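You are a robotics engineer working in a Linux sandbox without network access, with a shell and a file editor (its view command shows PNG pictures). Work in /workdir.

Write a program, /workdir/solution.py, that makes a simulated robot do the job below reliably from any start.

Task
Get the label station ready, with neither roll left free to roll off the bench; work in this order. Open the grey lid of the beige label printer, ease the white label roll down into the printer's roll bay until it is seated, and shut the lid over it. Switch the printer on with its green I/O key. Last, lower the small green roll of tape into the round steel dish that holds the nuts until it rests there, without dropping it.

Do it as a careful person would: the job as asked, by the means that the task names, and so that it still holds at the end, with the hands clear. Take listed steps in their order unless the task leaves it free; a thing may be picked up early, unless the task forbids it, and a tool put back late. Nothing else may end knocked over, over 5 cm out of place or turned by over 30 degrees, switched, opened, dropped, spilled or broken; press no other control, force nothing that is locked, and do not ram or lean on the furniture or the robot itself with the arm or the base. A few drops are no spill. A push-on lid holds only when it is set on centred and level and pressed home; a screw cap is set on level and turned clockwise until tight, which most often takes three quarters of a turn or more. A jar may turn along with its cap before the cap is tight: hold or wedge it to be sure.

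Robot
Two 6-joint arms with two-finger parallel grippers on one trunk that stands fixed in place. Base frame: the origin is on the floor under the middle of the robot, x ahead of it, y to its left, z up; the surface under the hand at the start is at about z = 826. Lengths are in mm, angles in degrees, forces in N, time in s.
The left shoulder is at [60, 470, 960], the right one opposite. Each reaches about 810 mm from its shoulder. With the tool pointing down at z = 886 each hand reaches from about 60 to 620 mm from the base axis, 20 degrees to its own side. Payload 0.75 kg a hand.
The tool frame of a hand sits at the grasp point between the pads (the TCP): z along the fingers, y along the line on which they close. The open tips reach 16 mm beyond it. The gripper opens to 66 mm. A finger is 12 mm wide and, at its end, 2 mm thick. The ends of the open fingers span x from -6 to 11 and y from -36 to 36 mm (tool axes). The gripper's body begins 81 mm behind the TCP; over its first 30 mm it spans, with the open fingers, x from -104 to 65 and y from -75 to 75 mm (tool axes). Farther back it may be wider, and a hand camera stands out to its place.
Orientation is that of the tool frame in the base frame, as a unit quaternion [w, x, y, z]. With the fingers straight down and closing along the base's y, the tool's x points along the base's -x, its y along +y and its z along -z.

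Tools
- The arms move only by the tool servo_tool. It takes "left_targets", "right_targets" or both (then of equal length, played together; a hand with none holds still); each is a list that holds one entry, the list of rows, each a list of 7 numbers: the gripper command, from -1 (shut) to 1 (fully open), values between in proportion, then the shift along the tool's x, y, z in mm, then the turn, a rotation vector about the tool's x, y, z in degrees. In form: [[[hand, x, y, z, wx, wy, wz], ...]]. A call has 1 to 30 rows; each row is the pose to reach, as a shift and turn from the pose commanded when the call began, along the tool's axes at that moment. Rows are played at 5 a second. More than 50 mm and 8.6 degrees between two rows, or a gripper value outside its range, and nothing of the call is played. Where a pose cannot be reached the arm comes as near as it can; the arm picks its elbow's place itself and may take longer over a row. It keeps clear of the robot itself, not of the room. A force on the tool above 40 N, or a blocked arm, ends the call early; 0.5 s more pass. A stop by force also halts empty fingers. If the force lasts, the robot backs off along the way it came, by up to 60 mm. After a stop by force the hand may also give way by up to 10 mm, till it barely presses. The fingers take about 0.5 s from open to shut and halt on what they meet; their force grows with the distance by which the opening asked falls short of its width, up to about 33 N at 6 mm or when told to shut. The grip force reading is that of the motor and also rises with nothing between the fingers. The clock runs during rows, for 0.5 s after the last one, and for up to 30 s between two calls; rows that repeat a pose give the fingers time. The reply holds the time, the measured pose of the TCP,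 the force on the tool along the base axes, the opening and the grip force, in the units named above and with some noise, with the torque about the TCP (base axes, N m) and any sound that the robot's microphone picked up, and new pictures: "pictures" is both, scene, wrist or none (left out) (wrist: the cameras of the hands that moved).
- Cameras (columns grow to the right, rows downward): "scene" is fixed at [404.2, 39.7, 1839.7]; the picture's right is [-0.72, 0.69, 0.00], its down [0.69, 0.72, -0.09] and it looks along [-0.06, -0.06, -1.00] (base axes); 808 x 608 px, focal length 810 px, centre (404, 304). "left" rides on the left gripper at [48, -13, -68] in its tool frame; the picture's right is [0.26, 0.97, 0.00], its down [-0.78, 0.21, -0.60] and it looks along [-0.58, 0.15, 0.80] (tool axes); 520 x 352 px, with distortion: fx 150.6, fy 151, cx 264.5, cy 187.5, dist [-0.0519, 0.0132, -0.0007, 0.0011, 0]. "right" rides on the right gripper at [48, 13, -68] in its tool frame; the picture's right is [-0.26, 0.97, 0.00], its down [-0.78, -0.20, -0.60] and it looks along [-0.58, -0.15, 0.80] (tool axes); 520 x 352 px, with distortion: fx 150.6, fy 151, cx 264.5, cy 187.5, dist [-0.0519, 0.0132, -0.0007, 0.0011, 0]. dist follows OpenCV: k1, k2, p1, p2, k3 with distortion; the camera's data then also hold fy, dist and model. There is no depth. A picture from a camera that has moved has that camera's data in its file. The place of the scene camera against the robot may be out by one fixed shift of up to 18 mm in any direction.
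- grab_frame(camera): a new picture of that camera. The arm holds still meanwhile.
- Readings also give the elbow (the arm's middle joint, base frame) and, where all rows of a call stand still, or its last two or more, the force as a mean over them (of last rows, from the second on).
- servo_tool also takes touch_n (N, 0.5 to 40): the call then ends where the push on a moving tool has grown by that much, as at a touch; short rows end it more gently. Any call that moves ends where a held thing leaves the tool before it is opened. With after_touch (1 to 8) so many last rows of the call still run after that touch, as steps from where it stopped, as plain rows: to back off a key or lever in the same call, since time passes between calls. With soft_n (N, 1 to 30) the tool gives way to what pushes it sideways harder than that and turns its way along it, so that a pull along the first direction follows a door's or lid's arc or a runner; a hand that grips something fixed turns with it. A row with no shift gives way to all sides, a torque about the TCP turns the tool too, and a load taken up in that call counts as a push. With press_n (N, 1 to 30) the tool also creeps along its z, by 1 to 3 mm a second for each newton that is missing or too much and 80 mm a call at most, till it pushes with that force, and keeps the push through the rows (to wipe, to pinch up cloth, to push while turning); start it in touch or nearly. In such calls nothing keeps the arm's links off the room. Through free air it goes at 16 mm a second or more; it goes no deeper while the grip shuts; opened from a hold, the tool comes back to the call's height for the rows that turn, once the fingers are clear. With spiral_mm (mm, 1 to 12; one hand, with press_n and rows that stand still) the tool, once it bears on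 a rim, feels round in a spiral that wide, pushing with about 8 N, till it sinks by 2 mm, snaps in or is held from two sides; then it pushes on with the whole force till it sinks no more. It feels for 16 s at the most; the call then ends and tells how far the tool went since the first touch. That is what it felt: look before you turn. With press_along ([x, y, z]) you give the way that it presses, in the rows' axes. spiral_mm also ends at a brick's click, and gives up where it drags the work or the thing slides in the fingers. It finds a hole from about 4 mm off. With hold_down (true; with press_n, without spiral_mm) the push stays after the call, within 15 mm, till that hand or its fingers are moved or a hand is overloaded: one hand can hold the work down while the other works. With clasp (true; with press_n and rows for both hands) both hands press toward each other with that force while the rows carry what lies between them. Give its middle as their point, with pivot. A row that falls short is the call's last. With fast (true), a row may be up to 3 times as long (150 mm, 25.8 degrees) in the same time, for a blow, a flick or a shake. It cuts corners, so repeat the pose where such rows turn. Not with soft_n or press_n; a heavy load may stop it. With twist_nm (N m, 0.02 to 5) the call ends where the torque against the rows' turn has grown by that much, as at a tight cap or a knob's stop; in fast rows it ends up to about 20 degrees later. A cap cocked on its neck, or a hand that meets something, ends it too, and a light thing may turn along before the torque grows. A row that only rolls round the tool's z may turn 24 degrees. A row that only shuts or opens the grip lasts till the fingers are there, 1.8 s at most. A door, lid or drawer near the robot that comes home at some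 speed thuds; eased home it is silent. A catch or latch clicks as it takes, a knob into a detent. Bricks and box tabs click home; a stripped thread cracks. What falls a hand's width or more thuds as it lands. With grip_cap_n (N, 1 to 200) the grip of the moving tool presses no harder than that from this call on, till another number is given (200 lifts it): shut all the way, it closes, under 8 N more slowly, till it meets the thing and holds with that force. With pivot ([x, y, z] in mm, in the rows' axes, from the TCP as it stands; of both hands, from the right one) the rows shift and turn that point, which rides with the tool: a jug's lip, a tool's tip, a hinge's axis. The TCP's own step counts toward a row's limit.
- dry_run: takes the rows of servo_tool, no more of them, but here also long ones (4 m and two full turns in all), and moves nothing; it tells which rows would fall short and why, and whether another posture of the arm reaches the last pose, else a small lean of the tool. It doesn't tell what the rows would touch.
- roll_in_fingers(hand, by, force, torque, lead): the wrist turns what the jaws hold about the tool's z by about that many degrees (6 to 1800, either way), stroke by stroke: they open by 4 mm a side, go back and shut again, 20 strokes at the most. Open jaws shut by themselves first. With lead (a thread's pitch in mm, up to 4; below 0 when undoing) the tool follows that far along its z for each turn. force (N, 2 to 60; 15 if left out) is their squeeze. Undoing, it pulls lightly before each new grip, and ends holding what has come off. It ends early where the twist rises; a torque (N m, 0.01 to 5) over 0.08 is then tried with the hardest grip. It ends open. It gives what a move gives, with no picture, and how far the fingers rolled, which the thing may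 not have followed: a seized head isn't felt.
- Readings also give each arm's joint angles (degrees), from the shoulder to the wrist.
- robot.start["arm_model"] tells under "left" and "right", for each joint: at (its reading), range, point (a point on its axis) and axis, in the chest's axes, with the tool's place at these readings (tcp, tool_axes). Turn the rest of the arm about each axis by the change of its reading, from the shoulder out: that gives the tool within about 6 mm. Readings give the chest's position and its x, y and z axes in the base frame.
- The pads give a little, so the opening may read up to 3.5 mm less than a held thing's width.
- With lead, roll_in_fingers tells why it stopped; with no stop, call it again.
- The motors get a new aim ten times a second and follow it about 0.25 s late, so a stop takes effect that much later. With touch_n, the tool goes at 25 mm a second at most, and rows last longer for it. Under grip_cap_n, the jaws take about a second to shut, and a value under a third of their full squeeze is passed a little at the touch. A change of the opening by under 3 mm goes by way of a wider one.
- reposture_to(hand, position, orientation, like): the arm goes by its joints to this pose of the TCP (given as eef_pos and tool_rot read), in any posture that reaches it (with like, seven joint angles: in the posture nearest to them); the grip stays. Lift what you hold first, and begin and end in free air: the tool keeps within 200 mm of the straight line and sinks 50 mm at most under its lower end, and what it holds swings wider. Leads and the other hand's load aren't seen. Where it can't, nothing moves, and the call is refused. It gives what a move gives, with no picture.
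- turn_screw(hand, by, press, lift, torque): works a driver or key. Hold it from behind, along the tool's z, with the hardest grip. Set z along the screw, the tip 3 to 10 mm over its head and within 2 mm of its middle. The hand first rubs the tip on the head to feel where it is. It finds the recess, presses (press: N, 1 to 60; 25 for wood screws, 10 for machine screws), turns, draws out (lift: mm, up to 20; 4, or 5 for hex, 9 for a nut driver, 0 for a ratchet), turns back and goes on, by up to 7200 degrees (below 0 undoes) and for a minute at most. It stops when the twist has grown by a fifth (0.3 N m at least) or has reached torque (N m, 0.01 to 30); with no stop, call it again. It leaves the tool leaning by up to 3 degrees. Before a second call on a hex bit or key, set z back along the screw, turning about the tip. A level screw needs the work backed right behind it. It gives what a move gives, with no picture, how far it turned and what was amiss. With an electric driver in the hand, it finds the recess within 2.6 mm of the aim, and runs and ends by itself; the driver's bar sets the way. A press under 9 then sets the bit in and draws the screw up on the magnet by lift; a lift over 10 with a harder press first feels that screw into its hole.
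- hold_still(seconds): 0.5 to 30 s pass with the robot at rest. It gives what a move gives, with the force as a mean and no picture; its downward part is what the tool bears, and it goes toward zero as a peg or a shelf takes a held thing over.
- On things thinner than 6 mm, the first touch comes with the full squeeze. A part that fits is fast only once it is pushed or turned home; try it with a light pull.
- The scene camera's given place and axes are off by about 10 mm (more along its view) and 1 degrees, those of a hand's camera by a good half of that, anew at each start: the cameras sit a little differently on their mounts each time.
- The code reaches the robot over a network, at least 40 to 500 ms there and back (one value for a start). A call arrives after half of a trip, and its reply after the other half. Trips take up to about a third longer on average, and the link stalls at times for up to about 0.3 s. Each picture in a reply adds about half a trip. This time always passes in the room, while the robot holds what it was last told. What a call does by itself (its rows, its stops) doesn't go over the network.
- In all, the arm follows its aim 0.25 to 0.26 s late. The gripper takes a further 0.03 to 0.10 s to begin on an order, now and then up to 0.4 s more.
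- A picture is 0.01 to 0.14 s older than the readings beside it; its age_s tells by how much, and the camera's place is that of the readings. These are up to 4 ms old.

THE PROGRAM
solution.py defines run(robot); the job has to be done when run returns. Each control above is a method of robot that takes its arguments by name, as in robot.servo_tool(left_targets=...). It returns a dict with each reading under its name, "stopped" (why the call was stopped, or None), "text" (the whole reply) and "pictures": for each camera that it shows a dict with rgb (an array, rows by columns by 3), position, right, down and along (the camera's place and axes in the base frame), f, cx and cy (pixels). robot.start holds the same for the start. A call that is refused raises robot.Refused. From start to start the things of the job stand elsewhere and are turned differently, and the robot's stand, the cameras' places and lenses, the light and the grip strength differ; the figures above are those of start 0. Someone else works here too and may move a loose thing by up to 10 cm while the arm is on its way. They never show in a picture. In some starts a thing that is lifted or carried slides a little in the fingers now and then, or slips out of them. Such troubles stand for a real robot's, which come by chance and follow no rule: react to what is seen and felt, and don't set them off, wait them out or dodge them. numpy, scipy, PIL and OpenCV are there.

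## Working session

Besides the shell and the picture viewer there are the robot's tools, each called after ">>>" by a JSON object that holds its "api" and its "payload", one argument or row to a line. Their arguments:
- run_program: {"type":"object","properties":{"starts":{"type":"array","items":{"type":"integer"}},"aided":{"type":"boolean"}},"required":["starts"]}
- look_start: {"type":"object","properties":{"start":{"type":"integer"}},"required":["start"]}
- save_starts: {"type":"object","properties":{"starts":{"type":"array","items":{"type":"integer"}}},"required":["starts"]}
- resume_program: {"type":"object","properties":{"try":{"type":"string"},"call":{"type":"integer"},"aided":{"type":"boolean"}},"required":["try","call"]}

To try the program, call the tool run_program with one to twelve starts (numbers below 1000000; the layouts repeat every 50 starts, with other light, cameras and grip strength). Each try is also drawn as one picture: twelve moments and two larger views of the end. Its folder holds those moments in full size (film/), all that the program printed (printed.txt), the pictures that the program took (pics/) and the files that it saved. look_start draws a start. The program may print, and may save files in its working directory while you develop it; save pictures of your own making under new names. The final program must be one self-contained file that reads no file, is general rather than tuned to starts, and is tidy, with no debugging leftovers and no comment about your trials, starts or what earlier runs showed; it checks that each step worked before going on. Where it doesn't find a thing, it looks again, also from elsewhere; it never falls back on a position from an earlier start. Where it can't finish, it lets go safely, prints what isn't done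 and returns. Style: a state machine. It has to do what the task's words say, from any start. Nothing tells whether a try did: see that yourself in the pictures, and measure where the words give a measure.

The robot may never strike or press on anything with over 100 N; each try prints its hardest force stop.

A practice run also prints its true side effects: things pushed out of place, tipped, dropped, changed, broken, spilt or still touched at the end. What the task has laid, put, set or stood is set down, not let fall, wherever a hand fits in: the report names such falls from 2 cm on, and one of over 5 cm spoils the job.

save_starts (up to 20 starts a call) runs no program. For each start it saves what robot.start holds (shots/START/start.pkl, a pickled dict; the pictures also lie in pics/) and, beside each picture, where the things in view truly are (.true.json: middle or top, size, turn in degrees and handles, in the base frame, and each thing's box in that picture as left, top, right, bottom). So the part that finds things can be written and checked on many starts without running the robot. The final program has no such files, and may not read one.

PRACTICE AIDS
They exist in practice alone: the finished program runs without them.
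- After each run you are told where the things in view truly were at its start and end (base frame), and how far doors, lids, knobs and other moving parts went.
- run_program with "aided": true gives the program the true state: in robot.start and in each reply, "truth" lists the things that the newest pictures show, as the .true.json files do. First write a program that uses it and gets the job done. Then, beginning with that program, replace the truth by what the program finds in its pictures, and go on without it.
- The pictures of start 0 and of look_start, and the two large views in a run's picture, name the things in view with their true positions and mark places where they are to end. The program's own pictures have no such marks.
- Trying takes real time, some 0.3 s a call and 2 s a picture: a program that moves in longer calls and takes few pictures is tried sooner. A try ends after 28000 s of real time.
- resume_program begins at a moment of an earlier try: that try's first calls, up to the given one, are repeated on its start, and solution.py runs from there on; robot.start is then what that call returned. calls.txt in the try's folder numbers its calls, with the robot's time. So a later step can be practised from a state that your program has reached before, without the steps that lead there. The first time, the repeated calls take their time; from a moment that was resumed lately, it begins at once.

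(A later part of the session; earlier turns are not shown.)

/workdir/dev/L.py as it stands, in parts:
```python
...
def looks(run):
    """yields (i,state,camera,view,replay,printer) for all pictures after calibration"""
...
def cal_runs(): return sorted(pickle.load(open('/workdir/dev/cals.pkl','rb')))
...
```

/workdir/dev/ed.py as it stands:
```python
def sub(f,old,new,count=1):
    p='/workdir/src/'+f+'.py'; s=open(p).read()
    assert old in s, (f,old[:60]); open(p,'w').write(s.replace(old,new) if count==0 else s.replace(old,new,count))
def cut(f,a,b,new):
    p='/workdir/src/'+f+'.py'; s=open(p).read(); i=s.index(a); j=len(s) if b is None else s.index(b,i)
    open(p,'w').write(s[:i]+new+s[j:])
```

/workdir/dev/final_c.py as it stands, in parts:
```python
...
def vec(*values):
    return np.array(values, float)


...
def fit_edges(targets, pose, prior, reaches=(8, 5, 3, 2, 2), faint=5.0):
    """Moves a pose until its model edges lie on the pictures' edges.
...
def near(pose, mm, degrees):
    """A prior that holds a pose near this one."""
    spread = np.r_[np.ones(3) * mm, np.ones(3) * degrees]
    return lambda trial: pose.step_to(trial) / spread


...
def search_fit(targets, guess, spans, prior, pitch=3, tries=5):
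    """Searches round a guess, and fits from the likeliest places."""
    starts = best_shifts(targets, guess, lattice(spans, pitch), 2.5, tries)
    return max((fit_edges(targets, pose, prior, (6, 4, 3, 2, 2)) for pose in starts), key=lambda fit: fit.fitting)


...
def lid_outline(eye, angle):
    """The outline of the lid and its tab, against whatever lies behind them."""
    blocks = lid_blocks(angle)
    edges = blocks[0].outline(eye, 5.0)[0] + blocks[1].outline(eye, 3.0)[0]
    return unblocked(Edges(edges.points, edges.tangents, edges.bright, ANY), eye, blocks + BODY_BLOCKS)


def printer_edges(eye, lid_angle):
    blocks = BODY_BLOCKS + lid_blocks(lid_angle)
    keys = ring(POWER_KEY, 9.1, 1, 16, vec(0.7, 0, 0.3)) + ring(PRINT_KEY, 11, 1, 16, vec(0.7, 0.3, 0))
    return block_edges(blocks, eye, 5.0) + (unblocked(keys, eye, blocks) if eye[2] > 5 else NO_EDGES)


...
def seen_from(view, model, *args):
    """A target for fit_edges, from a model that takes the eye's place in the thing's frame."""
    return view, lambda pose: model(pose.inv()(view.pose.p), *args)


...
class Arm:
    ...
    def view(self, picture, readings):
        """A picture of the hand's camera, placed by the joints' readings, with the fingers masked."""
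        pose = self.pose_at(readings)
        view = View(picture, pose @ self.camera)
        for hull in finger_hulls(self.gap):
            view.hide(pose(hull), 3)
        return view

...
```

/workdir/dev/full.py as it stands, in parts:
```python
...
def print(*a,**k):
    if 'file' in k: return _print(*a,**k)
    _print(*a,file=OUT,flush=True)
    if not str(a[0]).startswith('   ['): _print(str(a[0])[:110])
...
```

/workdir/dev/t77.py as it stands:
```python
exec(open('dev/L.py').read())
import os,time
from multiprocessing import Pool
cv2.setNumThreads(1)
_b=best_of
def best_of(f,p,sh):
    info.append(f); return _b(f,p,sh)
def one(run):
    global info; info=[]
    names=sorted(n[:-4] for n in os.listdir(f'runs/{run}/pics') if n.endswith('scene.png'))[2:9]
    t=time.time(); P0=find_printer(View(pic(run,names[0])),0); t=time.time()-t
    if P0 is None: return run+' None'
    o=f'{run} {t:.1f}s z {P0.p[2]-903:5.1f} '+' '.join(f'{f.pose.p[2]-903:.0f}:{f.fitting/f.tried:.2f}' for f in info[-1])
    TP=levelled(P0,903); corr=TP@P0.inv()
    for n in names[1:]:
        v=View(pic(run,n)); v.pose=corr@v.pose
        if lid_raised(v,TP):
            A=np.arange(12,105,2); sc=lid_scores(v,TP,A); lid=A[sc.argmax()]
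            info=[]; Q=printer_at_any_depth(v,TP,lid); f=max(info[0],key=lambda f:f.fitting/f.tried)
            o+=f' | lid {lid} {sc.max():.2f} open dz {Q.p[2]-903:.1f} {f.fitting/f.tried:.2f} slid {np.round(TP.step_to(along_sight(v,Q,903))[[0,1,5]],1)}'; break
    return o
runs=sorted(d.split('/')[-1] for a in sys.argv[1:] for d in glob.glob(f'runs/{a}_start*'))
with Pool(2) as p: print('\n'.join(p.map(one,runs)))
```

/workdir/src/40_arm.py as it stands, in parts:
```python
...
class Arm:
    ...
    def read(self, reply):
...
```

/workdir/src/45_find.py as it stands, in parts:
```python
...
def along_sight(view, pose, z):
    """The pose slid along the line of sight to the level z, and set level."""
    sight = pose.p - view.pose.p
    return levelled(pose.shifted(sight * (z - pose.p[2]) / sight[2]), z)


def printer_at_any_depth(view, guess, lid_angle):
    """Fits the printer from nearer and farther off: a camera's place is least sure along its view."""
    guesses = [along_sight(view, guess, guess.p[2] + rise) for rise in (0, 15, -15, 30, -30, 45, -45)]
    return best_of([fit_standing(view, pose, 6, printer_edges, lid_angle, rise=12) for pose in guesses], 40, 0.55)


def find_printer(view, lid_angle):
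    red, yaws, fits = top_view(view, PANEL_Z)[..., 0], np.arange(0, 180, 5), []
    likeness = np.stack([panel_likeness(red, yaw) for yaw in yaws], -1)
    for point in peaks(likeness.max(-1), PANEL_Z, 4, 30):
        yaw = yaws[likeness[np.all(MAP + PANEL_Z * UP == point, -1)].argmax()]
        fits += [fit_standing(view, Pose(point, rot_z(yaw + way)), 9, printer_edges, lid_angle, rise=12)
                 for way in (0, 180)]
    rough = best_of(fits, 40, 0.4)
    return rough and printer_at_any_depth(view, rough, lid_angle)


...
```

```bash
cd /workdir; cat src/40_arm.py; cat dev/full.py dev/H.py; cat dev/t41.py; python -c "
exec(open('dev/L.py').read()); print(cal_runs())"
```

```text
# ---------------------------------------------------------------- the arms

SHOULDER = vec(60, 470, 960)
UPPER_ARM, FOREARM, WRIST_TO_TCP, ELBOW_OFFSET = 305.9, 300.0, 199.7, 11.3
JOINT_LOW, JOINT_HIGH = vec(-175, -104, 2, -175, -105, -175), vec(175, 70, 178, 175, 126, 175)
OFFSET_SPREAD = vec(0.7, 0.4, 0.4, 2.5, 2.5, 2.5)
# A joint gives way to the arm's weight, and friction, which grows with that, keeps it short of its command.
GIVE = vec(0, 0.072, 0.032, 0.21, 0.11, 0)
SAG, FRICTION = vec(0, 0.12, 0.11, 0, 0, 0), vec(0.19, 0.52, 0.42, 0.16, 0.31, 0.21)
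FRICTION_GAIN, PLAY_LIMIT = vec(0, 0.52, 0.2, 0.28, 0, 0), vec(0.15, 0.35, 0.35)
# With the elbow straighter than this, the joints' friction alone reads as a force near the arm's limit.
STRETCHED = 47.0
WIDE, SHUT = 66.0, 0.0
HOME = vec(250, 520, 1150)
NO_LOAD = np.zeros((0, 4))


class Trouble(Exception):
    """A step did not go as planned."""


def pointing(azimuth, dip, roll=0.0):
    """Axes of a tool that points this way, dipped below the level; at roll 0 its camera is underneath."""
    return rot_z(azimuth) @ rot_y(dip - 90) @ np.diag([-1.0, 1.0, -1.0]) @ rot_z(roll)


def tool_at(point, axes, spot=vec(TIP_X, 0, TIP_Z)):
    """The tool pose that brings a spot of the tool (the finger tips, unless told) to this point."""
    return Pose(point - axes @ spot, axes)


def between(start, end, mm, degrees):
    """Evenly spaced poses after start, up to end."""
    step = start.step_to(end)
    count = int(np.ceil(max(np.linalg.norm(step[:3]) / mm, np.linalg.norm(step[3:]) / degrees, 1e-3)))
    return [start.nudged(step * (k + 1) / count) for k in range(count)]


class Arm:
    """One arm: its kinematics, its moves, and its camera. pose and joints are the true ones, that is
    the readings with the joints' zero offsets added; command is in the terms of the readings."""

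    def __init__(self, robot, name):
        self.robot, self.name = robot, name
        self.side = 1 if name == "right" else -1
        self.shoulder = SHOULDER * vec(1, -self.side, 1)
        self.offsets, self.rising, self.extra_play = np.zeros(6), np.ones(6, bool), np.zeros((2, 6))
        self.clicks, self.heavy = 0, False
        self.read(robot.start)
        self.command, self.opening, self.load = self.read_pose, WIDE, NO_LOAD
        self.home = self.postures(Pose(HOME * vec(1, -self.side, 1), pointing(0, 90)))[0]
        self.camera = self.given_camera = self.read_pose.inv() @ View(robot.start["pictures"][name]).pose

    def read(self, reply):
        self.reply = reply
        self.clicks += "click" in reply["text"]
        w, x, y, z = reply[self.name + "_tool_rot"]
        self.read_pose = Pose(reply[self.name + "_eef_pos"], Rotation.from_quat([x, y, z, w]).as_matrix())
        self.gap = reply[self.name + "_finger_gap"]
        angles = np.delete(reply[self.name + "_joint angles"], 2)
        self.readings = self.solve(self.read_pose, angles) if abs(angles[4]) > 10 else angles

    @property
    def joints(self):
        return self.readings + self.offsets

    @property
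    def pose(self):
        return self.pose_at(self.readings)

    @property
    def holding(self):
        return len(self.load) > 0 and self.gap > 6

    @property
    def burden(self):
        return self.holding and self.heavy

    def pose_at(self, readings):
        return self.links(readings + self.offsets)[2]

    def links(self, joints):
        """The elbow, the wrist and the tool pose at these joint angles."""
        q = joints * vec(self.side, 1, 1, self.side, 1, self.side)
        forearm = rot_z(q[0]) @ rot_y(q[1] + q[2])
        elbow = self.shoulder + rot_z(q[0]) @ rot_y(q[1] + ELBOW_OFFSET) @ UP * UPPER_ARM
        wrist = elbow + FOREARM * forearm[:, 2]
        axes = forearm @ rot_z(q[3]) @ rot_y(q[4]) @ rot_z(q[5])
        return elbow, wrist, Pose(wrist + WRIST_TO_TCP * axes[:, 2], axes)

    def postures(self, pose):
        """The two sets of joint angles for a pose, one for each way that the wrist can bend."""
        wrist = pose.p - WRIST_TO_TCP * pose.R[:, 2] - self.shoulder
        bend = np.arccos(np.clip((wrist @ wrist - UPPER_ARM ** 2 - FOREARM ** 2) / (2 * UPPER_ARM * FOREARM), -1, 1))
        lean = np.degrees(np.arctan2(np.hypot(*wrist[:2]), wrist[2])
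                          - np.arctan2(FOREARM * np.sin(bend), UPPER_ARM + FOREARM * np.cos(bend)))
        bend = np.degrees(bend)
        hand = (rot_z(heading(wrist)) @ rot_y(lean + bend)).T @ pose.R
        q = vec(heading(wrist), lean - ELBOW_OFFSET, bend + ELBOW_OFFSET, heading(hand[:, 2]),
                np.degrees(np.arccos(np.clip(hand[2, 2], -1, 1))), 0)
        q[5] = heading((rot_z(q[3]) @ rot_y(q[4])).T @ hand[:, 0])
        q *= vec(self.side, 1, 1, self.side, 1, self.side)
        return q, wrap(q * vec(1, 1, 1, 1, -1, 1) + vec(0, 0, 0, 180, 0, 180))

    def solve(self, pose, like):
        """The joint angles for a pose that lie nearest to these."""
        return like + min((wrap(q - like) for q in self.postures(pose)), key=lambda step: np.abs(step).sum())

    @staticmethod
    def leeway(joints):
        """Degrees to the nearest joint limit, or to a stretched elbow."""
        return min(np.min(joints - JOINT_LOW), np.min(JOINT_HIGH - joints), joints[2] - ELBOW_OFFSET - 15)

    def clearance(self, joints, gap, shapes, load=NO_LOAD):
        """The least distance from the forearm, the hand and the spheres of a load to these shapes."""
        elbow, wrist, pose = self.links(joints)
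        spheres = np.vstack([hand_spheres(self.side, gap), load])
        centres = np.vstack([pose(spheres[:, :3]), np.linspace(wrist, elbow, 6)])
        radii = np.r_[spheres[:, 3], np.full(6, 48)]
        return min(np.min(shape.distance(centres) - radii) for shape in shapes)

    def margin(self, path, joints, shapes):
        """How far a path of (pose, gap), begun at these joints, stays from the joints' limits, from a
        straight wrist or elbow (in degrees) and from the shapes (mm), whichever is least."""
        least = np.inf
        for pose, gap in path:
            joints = self.solve(pose, joints)
            least = min(least, 2 * self.leeway(joints), abs(joints[4]) - 8, 0.7 * (joints[2] - STRETCHED))
            if least < 0:
                break
            least = min(least, self.clearance(joints, gap, shapes))
        return least

    def rate(self, path, shapes):
        """The wider margin of the two ways to begin a path, and the joints for that beginning."""
        rated = [(self.margin(path, joints, shapes), joints) for joints in self.postures(path[0][0])]
        return max(rated, key=lambda r: min(r[0], 15) - 0.01 * np.abs(r[1] - self.joints).sum())

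    def moved_to(self, joints, point):
        """These joint angles with the wrist's kept and the others changed so that the TCP is at this point."""
        joints = joints.copy()
        for _ in range(12):
            joints[:3] += 0.7 * (self.postures(Pose(point, self.links(joints)[2].R))[0] - joints)[:3]
        return joints

    def route(self, goal, shapes):
        """Joint angles to pass through on a clear way to the goal. A load is carried straight and low."""
        ends = [self.joints, goal]
        room = [self.clearance(q, self.gap, shapes, self.load) for q in ends]

        def clear(a, b):
            for q in np.linspace(a, b, int(np.abs(b - a).max() / 3) + 2):
                needed = min([22] + [r - 4 + np.abs(q - end).max() / 2 for r, end in zip(room, ends)])
                if self.leeway(q) < 0 or self.clearance(q, self.gap, shapes, self.load) < needed:
                    return False
            return True

        places = np.array([self.links(q)[2].p for q in ends])
        count = int(np.abs(goal - self.joints).max() / 55) + 2
        level_routes = [[self.moved_to(q, vec(x, y, places[:, 2].max() + rise))
                         for q, (x, y, _) in zip(np.linspace(*ends, count), np.linspace(*places, count))]
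                        for rise in (0, 25, 55, 100, 160)]
        routes = level_routes + [[]] if len(self.load) else [[]] + level_routes
        detours = np.random.default_rng(0).normal(size=(400, 2, 6)) * np.linspace(5, 30, 400)[:, None, None]
        routes += [list(ends + detour) for detour in detours]
        for route in routes:
            if all(clear(a, b) for a, b in zip([self.joints] + route, route + [goal])):
                return [q for q in route if min(np.abs(q - end).max() for end in ends) > 1] + [goal]
        raise Trouble(f"the {self.name} arm has no clear way")

    def play(self, joints):
        """How far each joint will rest from its command."""
        def height(angles):
            elbow, wrist, tool = self.links(angles)
            return elbow[2] + 1.1 * wrist[2] + 0.55 * (1 + self.burden) * tool.p[2]

        sag = GIVE * (height(joints) - np.array([height(joints + step) for step in np.eye(6)]))
        friction = FRICTION + FRICTION_GAIN * np.abs(sag)
        return SAG + sag + np.where(self.rising, self.extra_play[1] - friction, self.extra_play[0] + friction)

    def aim(self, joints):
        """The joint angles to command so that the arm truly gets to these."""
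        return joints - self.offsets - self.play(joints)

    def follow(self, *targets, pace=25.0, free=True, **options):
        """Moves straight through the targets: poses, or pairs of a pose and an opening of the fingers.

        pace is the length of a row. free says that nothing touches the hand, so that the joints' play
        can be learnt from where it ends. Returns why it stopped early, or None."""
        last, joints, turning_point, rows = self.pose, self.joints, self.joints, []
        for target in targets:
            goal, opening = target if isinstance(target, tuple) else (target, self.opening)
            poses = between(last, goal, pace, min(pace / 2, 6))
            for pose, gap in zip(poses, np.linspace(self.opening, opening, len(poses) + 1)[1:]):
                before, joints = joints, self.solve(pose, joints)
                if self.leeway(joints) < 0:
                    raise Trouble(f"the {self.name} arm cannot reach there")
                back = np.where(self.rising, turning_point - joints, joints - turning_point)
                self.rising = self.rising ^ (back > 0.08)
                turning_point = np.where((back > 0.08) | (back < 0), joints, turning_point)
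                if not rows and pace < 10:
                    rows.append((self.links(self.aim(before))[2], self.opening))
                rows.append((self.links(self.aim(joints))[2], gap))
            last, self.opening = goal, opening
        started = self.joints
        stopped = self.play_rows(rows, options)
        if free and not stopped:
            self.learn_play(started)
        return stopped

    def play_rows(self, rows, options):
        steps = []
        for pose, gap in rows:
            steps += [(p, gap) for p in between(steps[-1][0] if steps else self.command, pose, 48, 8.3)]
        for first in range(0, len(steps), 30):
            chunk, origin = steps[first:first + 30], self.command.inv()
            table = [[gap / WIDE * 2 - 1, *origin(pose.p), *rotvec(origin.R @ pose.R)] for pose, gap in chunk]
            targets = {self.name + "_targets": [np.round(table, 4).tolist()]}
            self.read(self.robot.servo_tool(**targets, **options))
            if self.reply["stopped"]:
                self.command = self.read_pose
                return self.reply["stopped"]
            self.command = chunk[-1][0]
        return None

    def learn_play(self, started):
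        surprise = self.readings - self.solve(self.command, self.readings) - self.play(self.joints)
        for joint in np.flatnonzero(np.abs(self.joints - started)[:3] > 0.15):
            extra = self.extra_play[int(self.rising[joint])]
            extra[joint] = np.clip(extra[joint] + 0.5 * surprise[joint], -PLAY_LIMIT[joint], PLAY_LIMIT[joint])

    def go(self, *targets, **options):
        """As follow, where an early stop is a trouble."""
        stopped = self.follow(*targets, **options)
        if stopped:
            raise Trouble(f"the {self.name} arm stopped: {stopped}")

    def work(self, path, pace):
        """Follows a path of (pose, gap) in touch with a thing, and goes on where that slides off a finger."""
        for _ in range(4):
            stopped = self.follow(*path, pace=pace, free=False)
            if not stopped:
                return
            if "left the tool" not in stopped:
                break
            misses = [np.linalg.norm(self.pose.step_to(pose)) + abs(gap - self.gap) for pose, gap in path]
            path = path[int(np.argmin(misses)):]
        raise Trouble(f"the {self.name} arm stopped: {stopped}")

    def settle(self, pose, within=1.5):
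        """Goes to a pose and corrects until it is there."""
        for _ in range(3):
            miss = self.pose.step_to(pose)
            if np.linalg.norm(miss[:3]) < within and np.linalg.norm(miss[3:]) < 1:
                return
            self.go(pose, pace=np.clip(np.linalg.norm(miss[:3]) / 2, 6, 20))

    def grip(self, opening, wait=2, **options):
        """Moves the fingers alone."""
        self.opening = opening
        return self.play_rows([(self.command, opening)] * wait, options)

    def swing(self, joints):
        """Goes to these joint angles by turning the joints."""
        self.rising = joints > self.joints
        aim = self.aim(joints)
        pose = self.links(aim)[2]
        x, y, z, w = Rotation.from_matrix(pose.R).as_quat().tolist()
        try:
            self.read(self.robot.reposture_to(hand=self.name, position=pose.p.tolist(), orientation=[w, x, y, z],
                                              like=np.insert(aim, 2, 0).tolist()))
        except self.robot.Refused as refusal:
            if np.abs(joints - self.joints).max() < 30:
                raise Trouble(f"the {self.name} arm refused: {refusal}") from refusal
            self.swing((self.joints + joints) / 2)
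            return self.swing(joints)
        self.command = self.read_pose if self.reply["stopped"] else pose
        if self.reply["stopped"]:
            raise Trouble(f"the {self.name} arm stopped: {self.reply['stopped']}")

    def travel(self, goal, shapes):
        """Goes round the shapes to these joint angles; gently where it bears a load or reaches far out."""
        for end in self.route(goal, shapes):
            way = np.linspace(self.joints, end, int(np.abs(end - self.joints).max() / 3) + 2)[1:]
            for gentle, part in groupby(way, lambda q: abs(q[4]) > 15 and (self.holding or q[2] < STRETCHED + 28)):
                part = list(part)
                if gentle and self.joints[4] * np.sign(part[0][4]) > 10:
                    self.go(*(self.links(q)[2] for q in part), pace=20)
                else:
                    self.swing(part[-1])

    def park(self, shapes):
        if np.abs(self.joints - self.home).max() > 8:
            self.travel(self.home, shapes)

    def calibrate(self, pictures):
        """Finds from the fingers in these pictures where the hand's camera truly sits."""
        fingers = find_fingers(pictures, self.given_camera, self.gap)
        if not fingers:
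            raise Trouble(f"the {self.name} hand's camera does not make out its fingers")
        self.camera = fingers.inv() @ self.given_camera

    def picture(self):
        return self.robot.grab_frame(camera=self.name)["pictures"][self.name]

    def view(self, picture, readings):
        """A picture of the hand's camera, placed by the joints' readings, with the fingers masked."""
        pose = self.pose_at(readings)
        view = View(picture, pose @ self.camera)
        for hull in finger_hulls(self.gap):
            view.hide(pose(hull), 3)
        return view

    def look(self):
        return self.view(self.picture(), self.readings)


def calibrate_arms(arms, sightings, printer):
    """Finds the joints' zero offsets from sightings of the printer in different postures.

    A sighting holds the arm, its readings, the printer's pose in the tool frame, and the fit's firmness.
    Returns the printer's pose."""
    spread = np.r_[np.tile(OFFSET_SPREAD, len(arms)), 100, 100, 1, 30]
    noise = np.diag([1, 1, 1, 0.1, 0.1, 0.1])
    weights = [np.linalg.cholesky(np.linalg.inv(np.linalg.inv(s[3] + 1e-3 * np.eye(6)) + noise)).T for s in sightings]

    def placed(x):
        return printer.nudged(np.r_[x[-4:-1], 0, 0, x[-1]])

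    def misfits(x):
        offsets = dict(zip(arms, x[:-4].reshape(-1, 6)))
        return [placed(x).step_to(arm.links(readings + offsets[arm])[2] @ seen) for arm, readings, seen, _ in sightings]

    solution = least_squares(lambda x: np.concatenate([w @ m for w, m in zip(weights, misfits(x))] + [x / spread]),
                             np.zeros(len(spread)), loss="soft_l1", f_scale=2).x
    for arm, offsets in zip(arms, solution[:-4].reshape(-1, 6)):
        arm.offsets = offsets
    return placed(solution)
# full run with diagnostics (truth only for logging)
OUT=open('diag.txt','w')
def say(*a): print(*a,file=OUT,flush=True)
_print=print
def print(*a,**k):
    if 'file' in k: return _print(*a,**k)
    _print(*a,file=OUT,flush=True)
    if not str(a[0]).startswith('   ['): _print(str(a[0])[:110])
def tr(name):
    t=T.get(name); return None if t is None else np.array(t['centre'])
def status():
    if not T: return ''
    o=f"lid {lid()}"
    if 'label roll' in T: o+=' '+rel_roll()
    if 'insulating tape' in T: t=T['insulating tape']; o+=f" tape {t['centre']} {t['tilt']}"
    return o
SEQ=[]
def wrap_state(n):
    f=getattr(Job,n)
    def g(self):
        say(f'== {n} [{len(LOG)-1}] t{self.robot.t:.0f}',status()); SEQ.append(n); return f(self)
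    g.__name__=n; setattr(Job,n,g)
for n in 'find_station review open_lid shut_lid fetch_roll shove_roll lay_roll seat_roll check_bay press_roll switch_on fetch_tape set_tape recover put_back give_up'.split(): wrap_state(n)
_best_of=best_of; LAST=[None]
def best_of(fits,p,sh):
    f=max(fits,key=lambda x:x.fitting/max(x.tried,p)); LAST[0]=f; return _best_of(fits,p,sh)
def fs(): f=LAST[0]; return f'{f.fitting}/{f.tried}'
def wrapf(n,after):
    f=globals()[n]
    def g(*a,**k):
        r=f(*a,**k)
        try: after(r,*a,**k)
        except Exception as e: say('diag error',n,repr(e))
        return r
    globals()[n]=g
def rerr(p): return '' if p is None or 'label roll' not in T else roll_err(p)
def terr(p): return '' if p is None or 'insulating tape' not in T else p.p-tr('insulating tape')
wrapf('roll_near',lambda r,v,k:(say('  roll_near',fs(),r and k.step_to(r),'err',rerr(r)),snap('roll',v,(LAST[0].pose,roll_edges))))
wrapf('tape_near',lambda r,v,k:(say('  tape_near',fs(),r and k.step_to(r),'err',terr(r)),snap('tape',v,(LAST[0].pose,tape_edges))))
wrapf('held_near',lambda r,a,v,h,m,*x:(say('  held',fs(),'change',h.step_to(r),'err',rerr(a.pose@r) if m is roll_edges else terr(a.pose@r),'gap',a.gap),snap('held',v,(a.pose@r,m))))
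wrapf('dish_near',lambda r,v,k:(say('  dish_near',fs(),k.p,k.step_to(LAST[0].pose)),snap('dish',v,(LAST[0].pose,dish_edges),(k,dish_edges))))
wrapf('find_roll',lambda r,v,p:say('  find_roll',fs(),r and r.p,rerr(r)))
wrapf('find_tape',lambda r,v:say('  find_tape',fs(),r and r.p,terr(r)))
wrapf('find_dish',lambda r,v:say('  find_dish',fs(),r and r.p))
wrapf('lid_near',lambda r,v,p,e:say('  lid near',r,'expected',e,'true',lid() if T else ''))
wrapf('lid_from_above',lambda r,v,p,e:say('  lid above',r,'known',e,'true',lid() if T else ''))
wrapf('printer_near',lambda r,v,k,l:say('  printer_near',r and k.step_to(r),"err",r and true_printer().step_to(r) if T else ""))
wrapf('find_roll_in_bay',lambda r,v,p:(say('  in bay',fs(),r and r.p,r and r.R[:,0]*57.3,status()),[snap(f'bay{i}',x,(LAST[0].pose,roll_edges)) for i,x in enumerate(v)]))
wrapf('display_lit',lambda r,v,p:say('  lit',r,int(np.sum(((c:=patch(v,p@Pose([-1.5,0,-.7]),(5,20)))[:,1]>70)&(greenness(c)>15)))))
wrapf('tape_in_dish',lambda r,v,d:say('  tape in dish',r))
wrapf('plan_pinch',lambda r,w,a,p:p is w.roll and say('  pinch',r[1][0].name,'az',round(heading(r[1][1].R[:,0])),'dip',r[1][2],r[0]))
wrapf('plan_shove',lambda r,w,a:say('  shove',r[1][0].name,r[1][1][:,2],r[1][2:],r[0]))
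_work=Arm.work
def work(self,path,pace):
    _work(self,path,pace); say(f'  work [{len(LOG)-1}] miss',path[-1][0].step_to(self.pose),'gap',self.gap,status())
Arm.work=work
def run(robot):
    robot=Spy(robot); t=time.process_time()
    try: Job(robot).run()
    finally:
        say('END',status()); save(); _print(' '.join(s for s in SEQ if s!='review'),f'cpu {time.process_time()-t:.0f}')
# ---- dev harness
import pickle, time
np.set_printoptions(precision=1,suppress=True,linewidth=220)
LOG=[]; T={}; NOTES=[]
class Spy:
    def __init__(s,robot):
        s.r=robot; s.start=robot.start; s.Refused=robot.Refused; s.t=0; s.note('start',{},robot.start)
    def note(s,name,kw,r):
        for k in r.get('truth') or []: T[k['name']]=k
        s.t=r.get('t',s.t); LOG.append((name,kw,r))
        ex=[l for l in r['text'].split('\n') if not l.startswith(('left_','right_','t:','chest','taken','stops so far')) and 'joints allow' not in l and l.strip()]
        if ex and name!='start': print(f'   [{len(LOG)-1}] t{s.t:.0f}',' | '.join(ex)[:200])
    def __getattr__(s,name):
        f=getattr(s.r,name)
        def call(**kw):
            r=f(**kw); s.note(name,kw,r); return r
        return call
def show(a,tag,want=None):
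    r=a.reply; h=a.name
    print(f"{tag:8s} [{len(LOG)-1}] {h[0]}",a.pose.p,'' if want is None else want.step_to(a.pose),'F',np.array(r[h+'_force']),'gap',a.gap,r[h+'_finger_force'],'J',np.round(a.joints))
def draw(view,edges=None,s=2,gamma=.75,label=None):
    o=(255*(view.rgb[:,:,::-1]/255.)**gamma).astype(np.uint8)
    o=cv2.resize(o,None,fx=s,fy=s,interpolation=cv2.INTER_CUBIC)
    for e,c in zip(edges if isinstance(edges,list) else [edges],[(0,0,255),(0,255,0),(255,0,255)]):
        if e is None or not len(e): continue
        px=view.project(e.points)
        for p in (px[view.shows(px)]+.5)*s-.5: cv2.circle(o,tuple(np.round(p*8).astype(int)),8,c,-1,cv2.LINE_AA,3)
    cv2.putText(o,str(label),(5,16),0,.5,(0,255,255),1)
    return o
def snap(tag,view,*things):
    """things: (pose, model, args...)"""
    es=[m(p.inv()(view.pose.p),*a).placed(p) for p,m,*a in things]
    cv2.imwrite(f'v{len(LOG)-1:03d}_{tag}.jpg',draw(view,es,1.5,label=f'{len(LOG)-1} {tag}'))
def save(): pickle.dump(LOG,open('log.pkl','wb'))
def true_printer():
    t=T['printer lid']; return Pose(np.array(t['pivot'])-HINGE)
def true_roll():
    t=T['label roll']; return Pose(t['centre'],rot_z(t['yaw']))
def roll_err(p):
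    t=T['label roll']; a=p.R[:,0]
    return f"{p.p-t['centre']} yaw {(heading(a)-t['yaw']+90)%180-90:.1f} tilt {np.degrees(np.arcsin(-a[2])):.1f}/{t.get('tilt')}"
# cache calibrated views of logged runs: dev/views.pkl  run -> dict(printer, views=[(i,state,arm,View-args,truth)])
exec(open('dev/L.py').read())
import os,re
from multiprocessing import Pool
def f(run):
    rp=Replay(run,False); shots={a:[] for a in rp.arms.values()}; scene=None
    for i,n,kw,r in rp:
        if n=='grab_frame' and kw['camera']!='scene':
            a=rp.arms[kw['camera']]; shots[a].append((r['pictures'][a.name],a.readings))
        if n=='grab_frame' and kw['camera']=='scene':
            if scene: break
            scene=View(r['pictures']['scene'])
    w=World(); w.printer=find_printer(scene,0); arms=list(rp.arms.values()); e=Eyes(rp,arms,w); e.match(shots)
    seen=find_printer(View(r['pictures']['scene']),0); corr=w.printer@seen.inv()
    return run,dict(printer=(w.printer.p,w.printer.R),corr=(corr.p,corr.R),arms={a.name:(a.offsets,a.camera.p,a.camera.R) for a in arms})
if __name__=='__main__':
    old=pickle.load(open('dev/cals.pkl','rb')) if os.path.exists('dev/cals.pkl') else {}
    runs=sorted(p.split('/')[1] for g in ['01[89]_*','02*','03*'] for p in glob.glob('runs/'+g+'/log.pkl'))
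    with Pool(2) as p: old.update(dict(p.map(f,[r for r in runs if r not in old])))
    pickle.dump(old,open('dev/cals.pkl','wb'))
['018_start1', '018_start12', '018_start2', '018_start3', '018_start4', '018_start5', '018_start6', '018_start8', '019_start13', '019_start14', '019_start15', '019_start2', '019_start7', '019_start9', '020_start10', '020_start11', '020_start14', '020_start16', '020_start17', '020_start18', '020_start19', '020_start2', '021_start54', '021_start56', '021_start58', '021_start59', '021_start60', '021_start62', '021_start63', '021_start65', '022_start60', '022_start62', '022_start9']
```

```bash
cd /workdir; cat > /tmp/e2.py <<'EOF'
exec(open('/workdir/dev/ed.py').read())
cut('45_find','def printer_at_any_depth(','def find_printer(','''def printer_at_any_depth(view, guess, lid_angle):
    """Fits the printer from nearer and farther off, since a camera's place is least sure along its view."""
    guesses = [along_sight(view, guess, guess.p[2] + rise) for rise in (0, 15, -15, 30, -30, 45, -45)]
    prior = near(guess, 30, vec(0.4, 0.4, 5))
    return best_of([search_fit([seen_from(view, printer_edges, lid_angle)], pose, (6, 6, 0), prior, tries=2)
                    for pose in guesses], 40, 0.55)


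''')
EOF
python /tmp/e2.py; time python dev/t77.py 028 037 | cut -c1-200; ls runs/*/log.pkl | wc -l; ls runs/03[2-8]*/log.pkl
```

```text
028_start20 4.3s z  14.4 14:0.91 14:0.91 14:0.91 14:0.91 14:0.91 14:0.91 14:0.91 | lid 92 0.63 open dz 0.3 0.90 slid [-0.3  0.2  0.3]
028_start21 4.6s z   4.2 4:0.94 4:0.93 4:0.94 4:0.93 4:0.93 4:0.93 4:0.93 | lid 92 0.70 open dz 2.5 0.89 slid [-0.5  0.2  0.1]
028_start22 4.3s z  18.2 18:0.93 18:0.93 18:0.93 18:0.93 18:0.93 18:0.93 18:0.93 | lid 78 0.67 open dz -5.8 0.88 slid [-0.2  0.1  0.2]
028_start23 5.0s z   5.3 5:0.98 5:0.98 5:0.98 5:0.98 5:0.98 5:0.98 5:0.98 | lid 90 0.73 open dz -3.3 0.88 slid [-0.1 -0.2 -0.2]
028_start24 4.8s z  30.5 31:0.99 31:0.99 31:0.99 31:0.99 31:0.99 31:0.99 31:0.99 | lid 90 0.62 open dz 0.3 0.89 slid [-0.2  0.3  0.2]
028_start25 4.6s z   3.3 3:0.84 3:0.84 3:0.84 3:0.84 3:0.85 3:0.84 3:0.84 | lid 102 0.59 open dz 4.4 0.73 slid [-1.  -0.   0.2]
028_start26 4.4s z   8.0 8:0.96 8:0.96 8:0.96 8:0.96 8:0.96 8:0.96 -23:0.79 | lid 92 0.62 open dz 0.5 0.87 slid [-1.   0.1  0.4]
028_start27 5.0s z  12.6 13:0.91 13:0.91 13:0.91 13:0.91 13:0.91 13:0.91 13:0.91 | lid 90 0.74 open dz 4.6 0.87 slid [-0.  -0.2  0.2]
028_start28 4.4s z   3.5 4:0.98 4:0.98 4:0.98 4:0.98 4:0.98 4:0.98 4:0.98 | lid 80 0.70 open dz -2.4 0.93 slid [-0.2  0.2  0.1]
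028_start29 4.8s z  18.6 19:0.97 19:0.97 19:0.97 19:0.97 19:0.97 19:0.97 19:0.97 | lid 88 0.65 open dz -1.8 0.91 slid [-0.3 -0.   0.3]
028_start30 4.8s z  -0.6 -1:0.97 -1:0.97 -1:0.97 -1:0.97 -1:0.97 -1:0.97 -1:0.97 | lid 90 0.67 open dz -1.6 0.85 slid [ 0.1 -0.3 -0.2]
028_start31 3.8s z  12.5 12:0.98 12:0.98 12:0.98 12:0.98 12:0.98 12:0.98 12:0.98 | lid 80 0.65 open dz -2.8 0.93 slid [-0.3  0.1  0.2]
037_start2001 4.8s z -12.5 -12:0.99 -12:0.99 -12:0.99 -12:0.99 -12:0.99 -12:0.99 -12:0.99 | lid 90 0.74 open dz -2.5 0.93 slid [-0.   0.1  0.2]
037_start2007 4.3s z   6.0 6:0.85 6:0.85 6:0.85 6:0.85 6:0.85 6:0.85 6:0.85 | lid 92 0.68 open dz -12.3 0.92 slid [-0.5 -0.  -0.3]
037_start2029 4.1s z  11.9 12:0.92 12:0.92 12:0.92 12:0.92 12:0.92 12:0.92 12:0.92 | lid 92 0.68 open dz -3.7 0.94 slid [-0.5  0.2  0.2]
037_start2033 4.8s z  10.2 10:0.92 10:0.92 10:0.92 10:0.92 10:0.92 10:0.92 -32:0.60 | lid 92 0.69 open dz 0.4 0.83 slid [-0.3  0.2  0.2]
037_start44 4.3s z   8.2 8:0.97 8:0.97 8:0.97 8:0.97 8:0.97 8:0.97 8:0.97 | lid 92 0.69 open dz -1.5 0.87 slid [-0.1  0.   0.3]
037_start45 3.8s z  27.2 27:0.98 27:0.98 27:0.98 27:0.98 27:0.98 27:0.98 27:0.98 | lid 92 0.65 open dz -8.3 0.97 slid [-0.6 -0.1  0.2]
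037_start46 3.7s z  40.5 40:0.97 40:0.97 40:0.97 40:0.97 40:0.97 40:0.97 17:0.74 | lid 90 0.74 open dz -0.9 0.92 slid [ 0.1 -0.3 -0.1]
037_start47 3.9s z   6.8 7:0.99 7:0.99 7:0.99 7:0.99 7:0.99 7:0.99 7:0.99 | lid 90 0.71 open dz 1.8 0.92 slid [-0.2 -0.   0.2]
037_start48 4.6s z  14.0 14:0.98 14:0.98 14:0.98 14:0.98 14:0.98 14:0.98 14:0.98 | lid 90 0.73 open dz -1.5 0.96 slid [-0.2  0.1  0.3]
037_start49 3.9s z  20.5 21:0.98 21:0.98 21:0.98 21:0.98 21:0.98 21:0.98 21:0.98 | lid 78 0.62 open dz -1.1 0.88 slid [-0.1  0.3  0.3]
64
runs/035_start33/log.pkl
runs/035_start34/log.pkl
runs/035_start37/log.pkl
runs/035_start42/log.pkl
runs/038_start46/log.pkl
real	1m21.429s
user	2m27.251s
sys	0m0.645s
```

```bash
cd /workdir; cat > dev/t78.py <<'EOF'
exec(open('dev/L.py').read())
from multiprocessing import Pool
cv2.setNumThreads(1)
def lid_and_body(eye,angle): return lid_outline(eye,angle)+printer_edges(eye,angle)
def one(run):
    out=[]; V={}
    for i,s,cam,v,rp,P in looks(run):
        if cam!='scene' and s=='check_bay': V.setdefault(s,[]).append((v,rp.T['printer lid'].get('went',rp.T['printer lid'])))
    for s,vs in V.items():
        vs=vs[:2]; A=np.arange(0,106,3)
        for name,model in (('lid',lid_outline),('both',lid_and_body)):
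            fits=[fit_edges([seen_from(v,model,a) for v,_ in vs],P,near(P,2,.3),(5,3,2),3) for a in A]
            sh=np.array([f.fitting/max(f.tried,30) for f in fits])
            out.append(f'{run} {name} best {A[sh.argmax()]} '+' '.join(f'{int(x*100):2d}' for x in sh)+f' n {fits[0].tried} {fits[31].tried}')
    return '\n'.join(out)
with Pool(2) as p: print('\n'.join(p.map(one,cal_runs()[8:24])))
EOF
time python dev/t78.py
```

```text
019_start13 lid best 93 39 42 39 39 39 45 42 37 37 36 35 34 36 39 33 35 37 33 27 31 31 27 36 42 39 46 53 43 44 58 66 74 54 45 41 34 n 242 113
019_start13 both best 93 49 48 46 44 45 49 47 37 45 48 52 55 54 54 52 54 59 56 58 58 60 59 62 68 66 71 72 68 69 73 75 76 73 70 69 69 n 441 586
019_start14 lid best 90 40 39 42 44 38 37 38 34 43 39 36 29 31 28 36 36 31 23 30 32 36 25 37 46 40 57 57 49 55 67 85 78 57 50 49 47 n 241 113
019_start14 both best 90 57 53 56 58 54 56 52 54 56 58 59 55 59 63 63 61 60 57 57 64 61 61 66 68 70 73 76 75 77 77 81 81 75 75 75 74 n 451 597
019_start15 lid best 87 36 46 45 41 43 35 46 44 47 42 42 43 42 37 39 40 40 44 35 37 38 36 43 47 47 53 66 67 64 82 78 75 61 68 68 67 n 297 148
019_start15 both best 87 47 52 51 46 52 47 53 55 52 55 56 54 60 59 60 56 55 55 52 59 61 62 58 59 57 66 62 67 64 68 67 62 62 61 64 62 n 478 570
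019_start2 lid best 99 31 27 22 27 28 34 34 32 37 33 31 31 23 32 27 36 31 30 27 31 30 32 31 42 36 41 47 55 51 59 57 55 64 66 52 58 n 273 110
019_start2 both best 102 26 31 29 25 28 30 29 27 32 32 32 32 36 40 42 43 45 43 50 50 51 53 51 47 52 53 60 51 56 56 61 60 58 58 61 60 n 499 610
019_start7 lid best 93 40 34 22 34 29 35 36 35 37 33 32 28 19 26 26 30 31 25 30 40 33 31 29 34 33 30 33 59 47 67 63 71 66 55 54 60 n 299 160
019_start7 both best 93 38 47 41 42 41 40 47 46 50 45 50 50 51 50 52 51 52 51 50 50 51 53 53 58 58 59 61 61 66 63 65 72 67 66 66 65 n 484 585
019_start9 lid best 99 47 38 42 42 38 36 39 36 38 39 35 32 40 40 39 47 50 43 46 54 38 42 36 46 53 64 53 69 74 76 80 74 66 80 68 62 n 306 175
019_start9 both best 87 44 51 48 50 47 49 52 52 54 54 58 58 62 58 62 64 59 62 58 60 62 62 62 65 67 63 65 72 70 77 73 69 74 66 77 72 n 515 609
020_start10 lid best 93 38 32 34 36 24 35 33 44 34 35 38 34 31 33 31 31 35 28 29 31 34 34 31 37 44 50 66 66 62 77 81 87 59 62 69 67 n 294 150
020_start10 both best 93 43 46 46 44 38 48 45 48 50 53 54 52 54 56 56 52 55 52 54 58 56 57 59 63 62 61 63 65 67 69 70 74 68 65 66 68 n 483 569
020_start11 lid best 87 37 41 40 45 44 34 35 38 35 38 37 37 40 40 37 43 39 44 37 47 42 43 45 51 39 42 56 60 65 78 76 78 59 67 67 64 n 298 154
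020_start11 both best 93 45 52 50 47 46 46 50 52 52 55 59 59 58 59 60 54 59 56 56 56 57 59 59 59 63 67 68 69 71 70 71 72 68 67 70 66 n 490 575
020_start14 lid best 93 40 40 41 42 35 43 40 41 40 35 36 36 31 33 33 34 38 34 26 33 30 29 34 50 43 50 60 50 54 61 82 93 60 47 49 44 n 243 116
020_start14 both best 93 58 51 55 49 53 57 52 55 56 56 57 60 60 61 62 61 59 57 56 61 63 63 66 70 69 72 76 74 76 76 78 83 75 75 75 74 n 454 602
020_start16 lid best 90 41 45 30 38 36 25 35 34 33 31 31 31 30 32 36 38 34 37 39 42 38 40 39 52 54 45 64 61 65 78 85 73 68 58 63 65 n 292 148
020_start16 both best 87 42 40 44 43 39 47 53 50 51 52 52 57 57 58 58 57 59 59 57 56 59 57 58 63 64 68 64 69 72 74 72 74 70 70 72 70 n 476 556
020_start17 lid best 93 33 31 29 32 27 34 32 32 23 31 25 20 22 24 21 20 27 26 23 27 32 43 39 47 39 49 49 50 57 53 62 67 58 38 41 43 n 218 101
020_start17 both best 93 51 40 44 45 41 47 47 45 45 48 49 51 50 52 57 58 53 56 54 60 62 64 65 64 66 66 66 67 67 70 68 70 69 67 67 67 n 372 552
020_start18 lid best 87 42 38 35 33 47 44 40 38 39 40 34 25 38 37 41 37 33 39 36 46 39 27 27 39 36 50 54 54 72 81 79 76 61 66 67 64 n 297 156
020_start18 both best 102 46 51 46 47 48 55 51 55 57 57 59 58 59 57 58 59 60 60 56 58 60 60 61 62 61 60 61 64 61 66 66 68 68 68 69 65 n 487 581
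020_start19 lid best 93 45 47 38 44 40 38 41 44 41 38 38 37 36 40 38 40 40 36 35 40 38 41 42 39 44 42 56 59 51 79 71 88 65 66 69 62 n 300 144
020_start19 both best 90 48 50 46 50 46 51 53 57 57 56 57 58 59 59 61 60 60 58 59 59 61 59 59 63 62 65 63 64 69 71 75 70 67 66 66 67 n 486 562
020_start2 lid best 93 35 35 31 34 25 33 37 28 36 30 36 31 38 35 33 32 32 29 23 33 36 39 41 44 47 63 72 56 56 67 71 87 69 62 60 55 n 273 108
020_start2 both best 99 49 49 43 40 44 45 51 54 56 56 56 57 61 56 57 59 64 62 61 67 64 63 66 72 72 74 78 75 76 79 79 79 78 80 79 77 n 501 614
021_start54 lid best 93 38 32 32 33 24 38 36 37 29 33 33 22 28 25 22 28 26 25 27 24 32 42 38 53 45 59 48 59 59 62 69 72 64 51 44 42 n 219 101
021_start54 both best 90 47 38 43 44 41 48 43 43 43 42 43 43 42 45 49 46 48 47 48 44 45 52 49 52 50 51 52 53 54 54 55 54 54 51 51 51 n 367 550
021_start56 lid best 93 35 37 30 40 37 35 36 40 40 35 36 31 38 30 34 43 37 40 30 39 41 37 37 31 32 53 51 65 57 74 77 83 51 66 63 60 n 294 155
021_start56 both best 93 44 47 43 39 46 49 50 51 56 57 55 59 61 63 58 59 62 61 54 57 59 60 60 60 63 60 64 69 68 69 67 73 71 69 70 70 n 487 579
real	0m49.859s
user	1m34.771s
sys	0m1.045s
```

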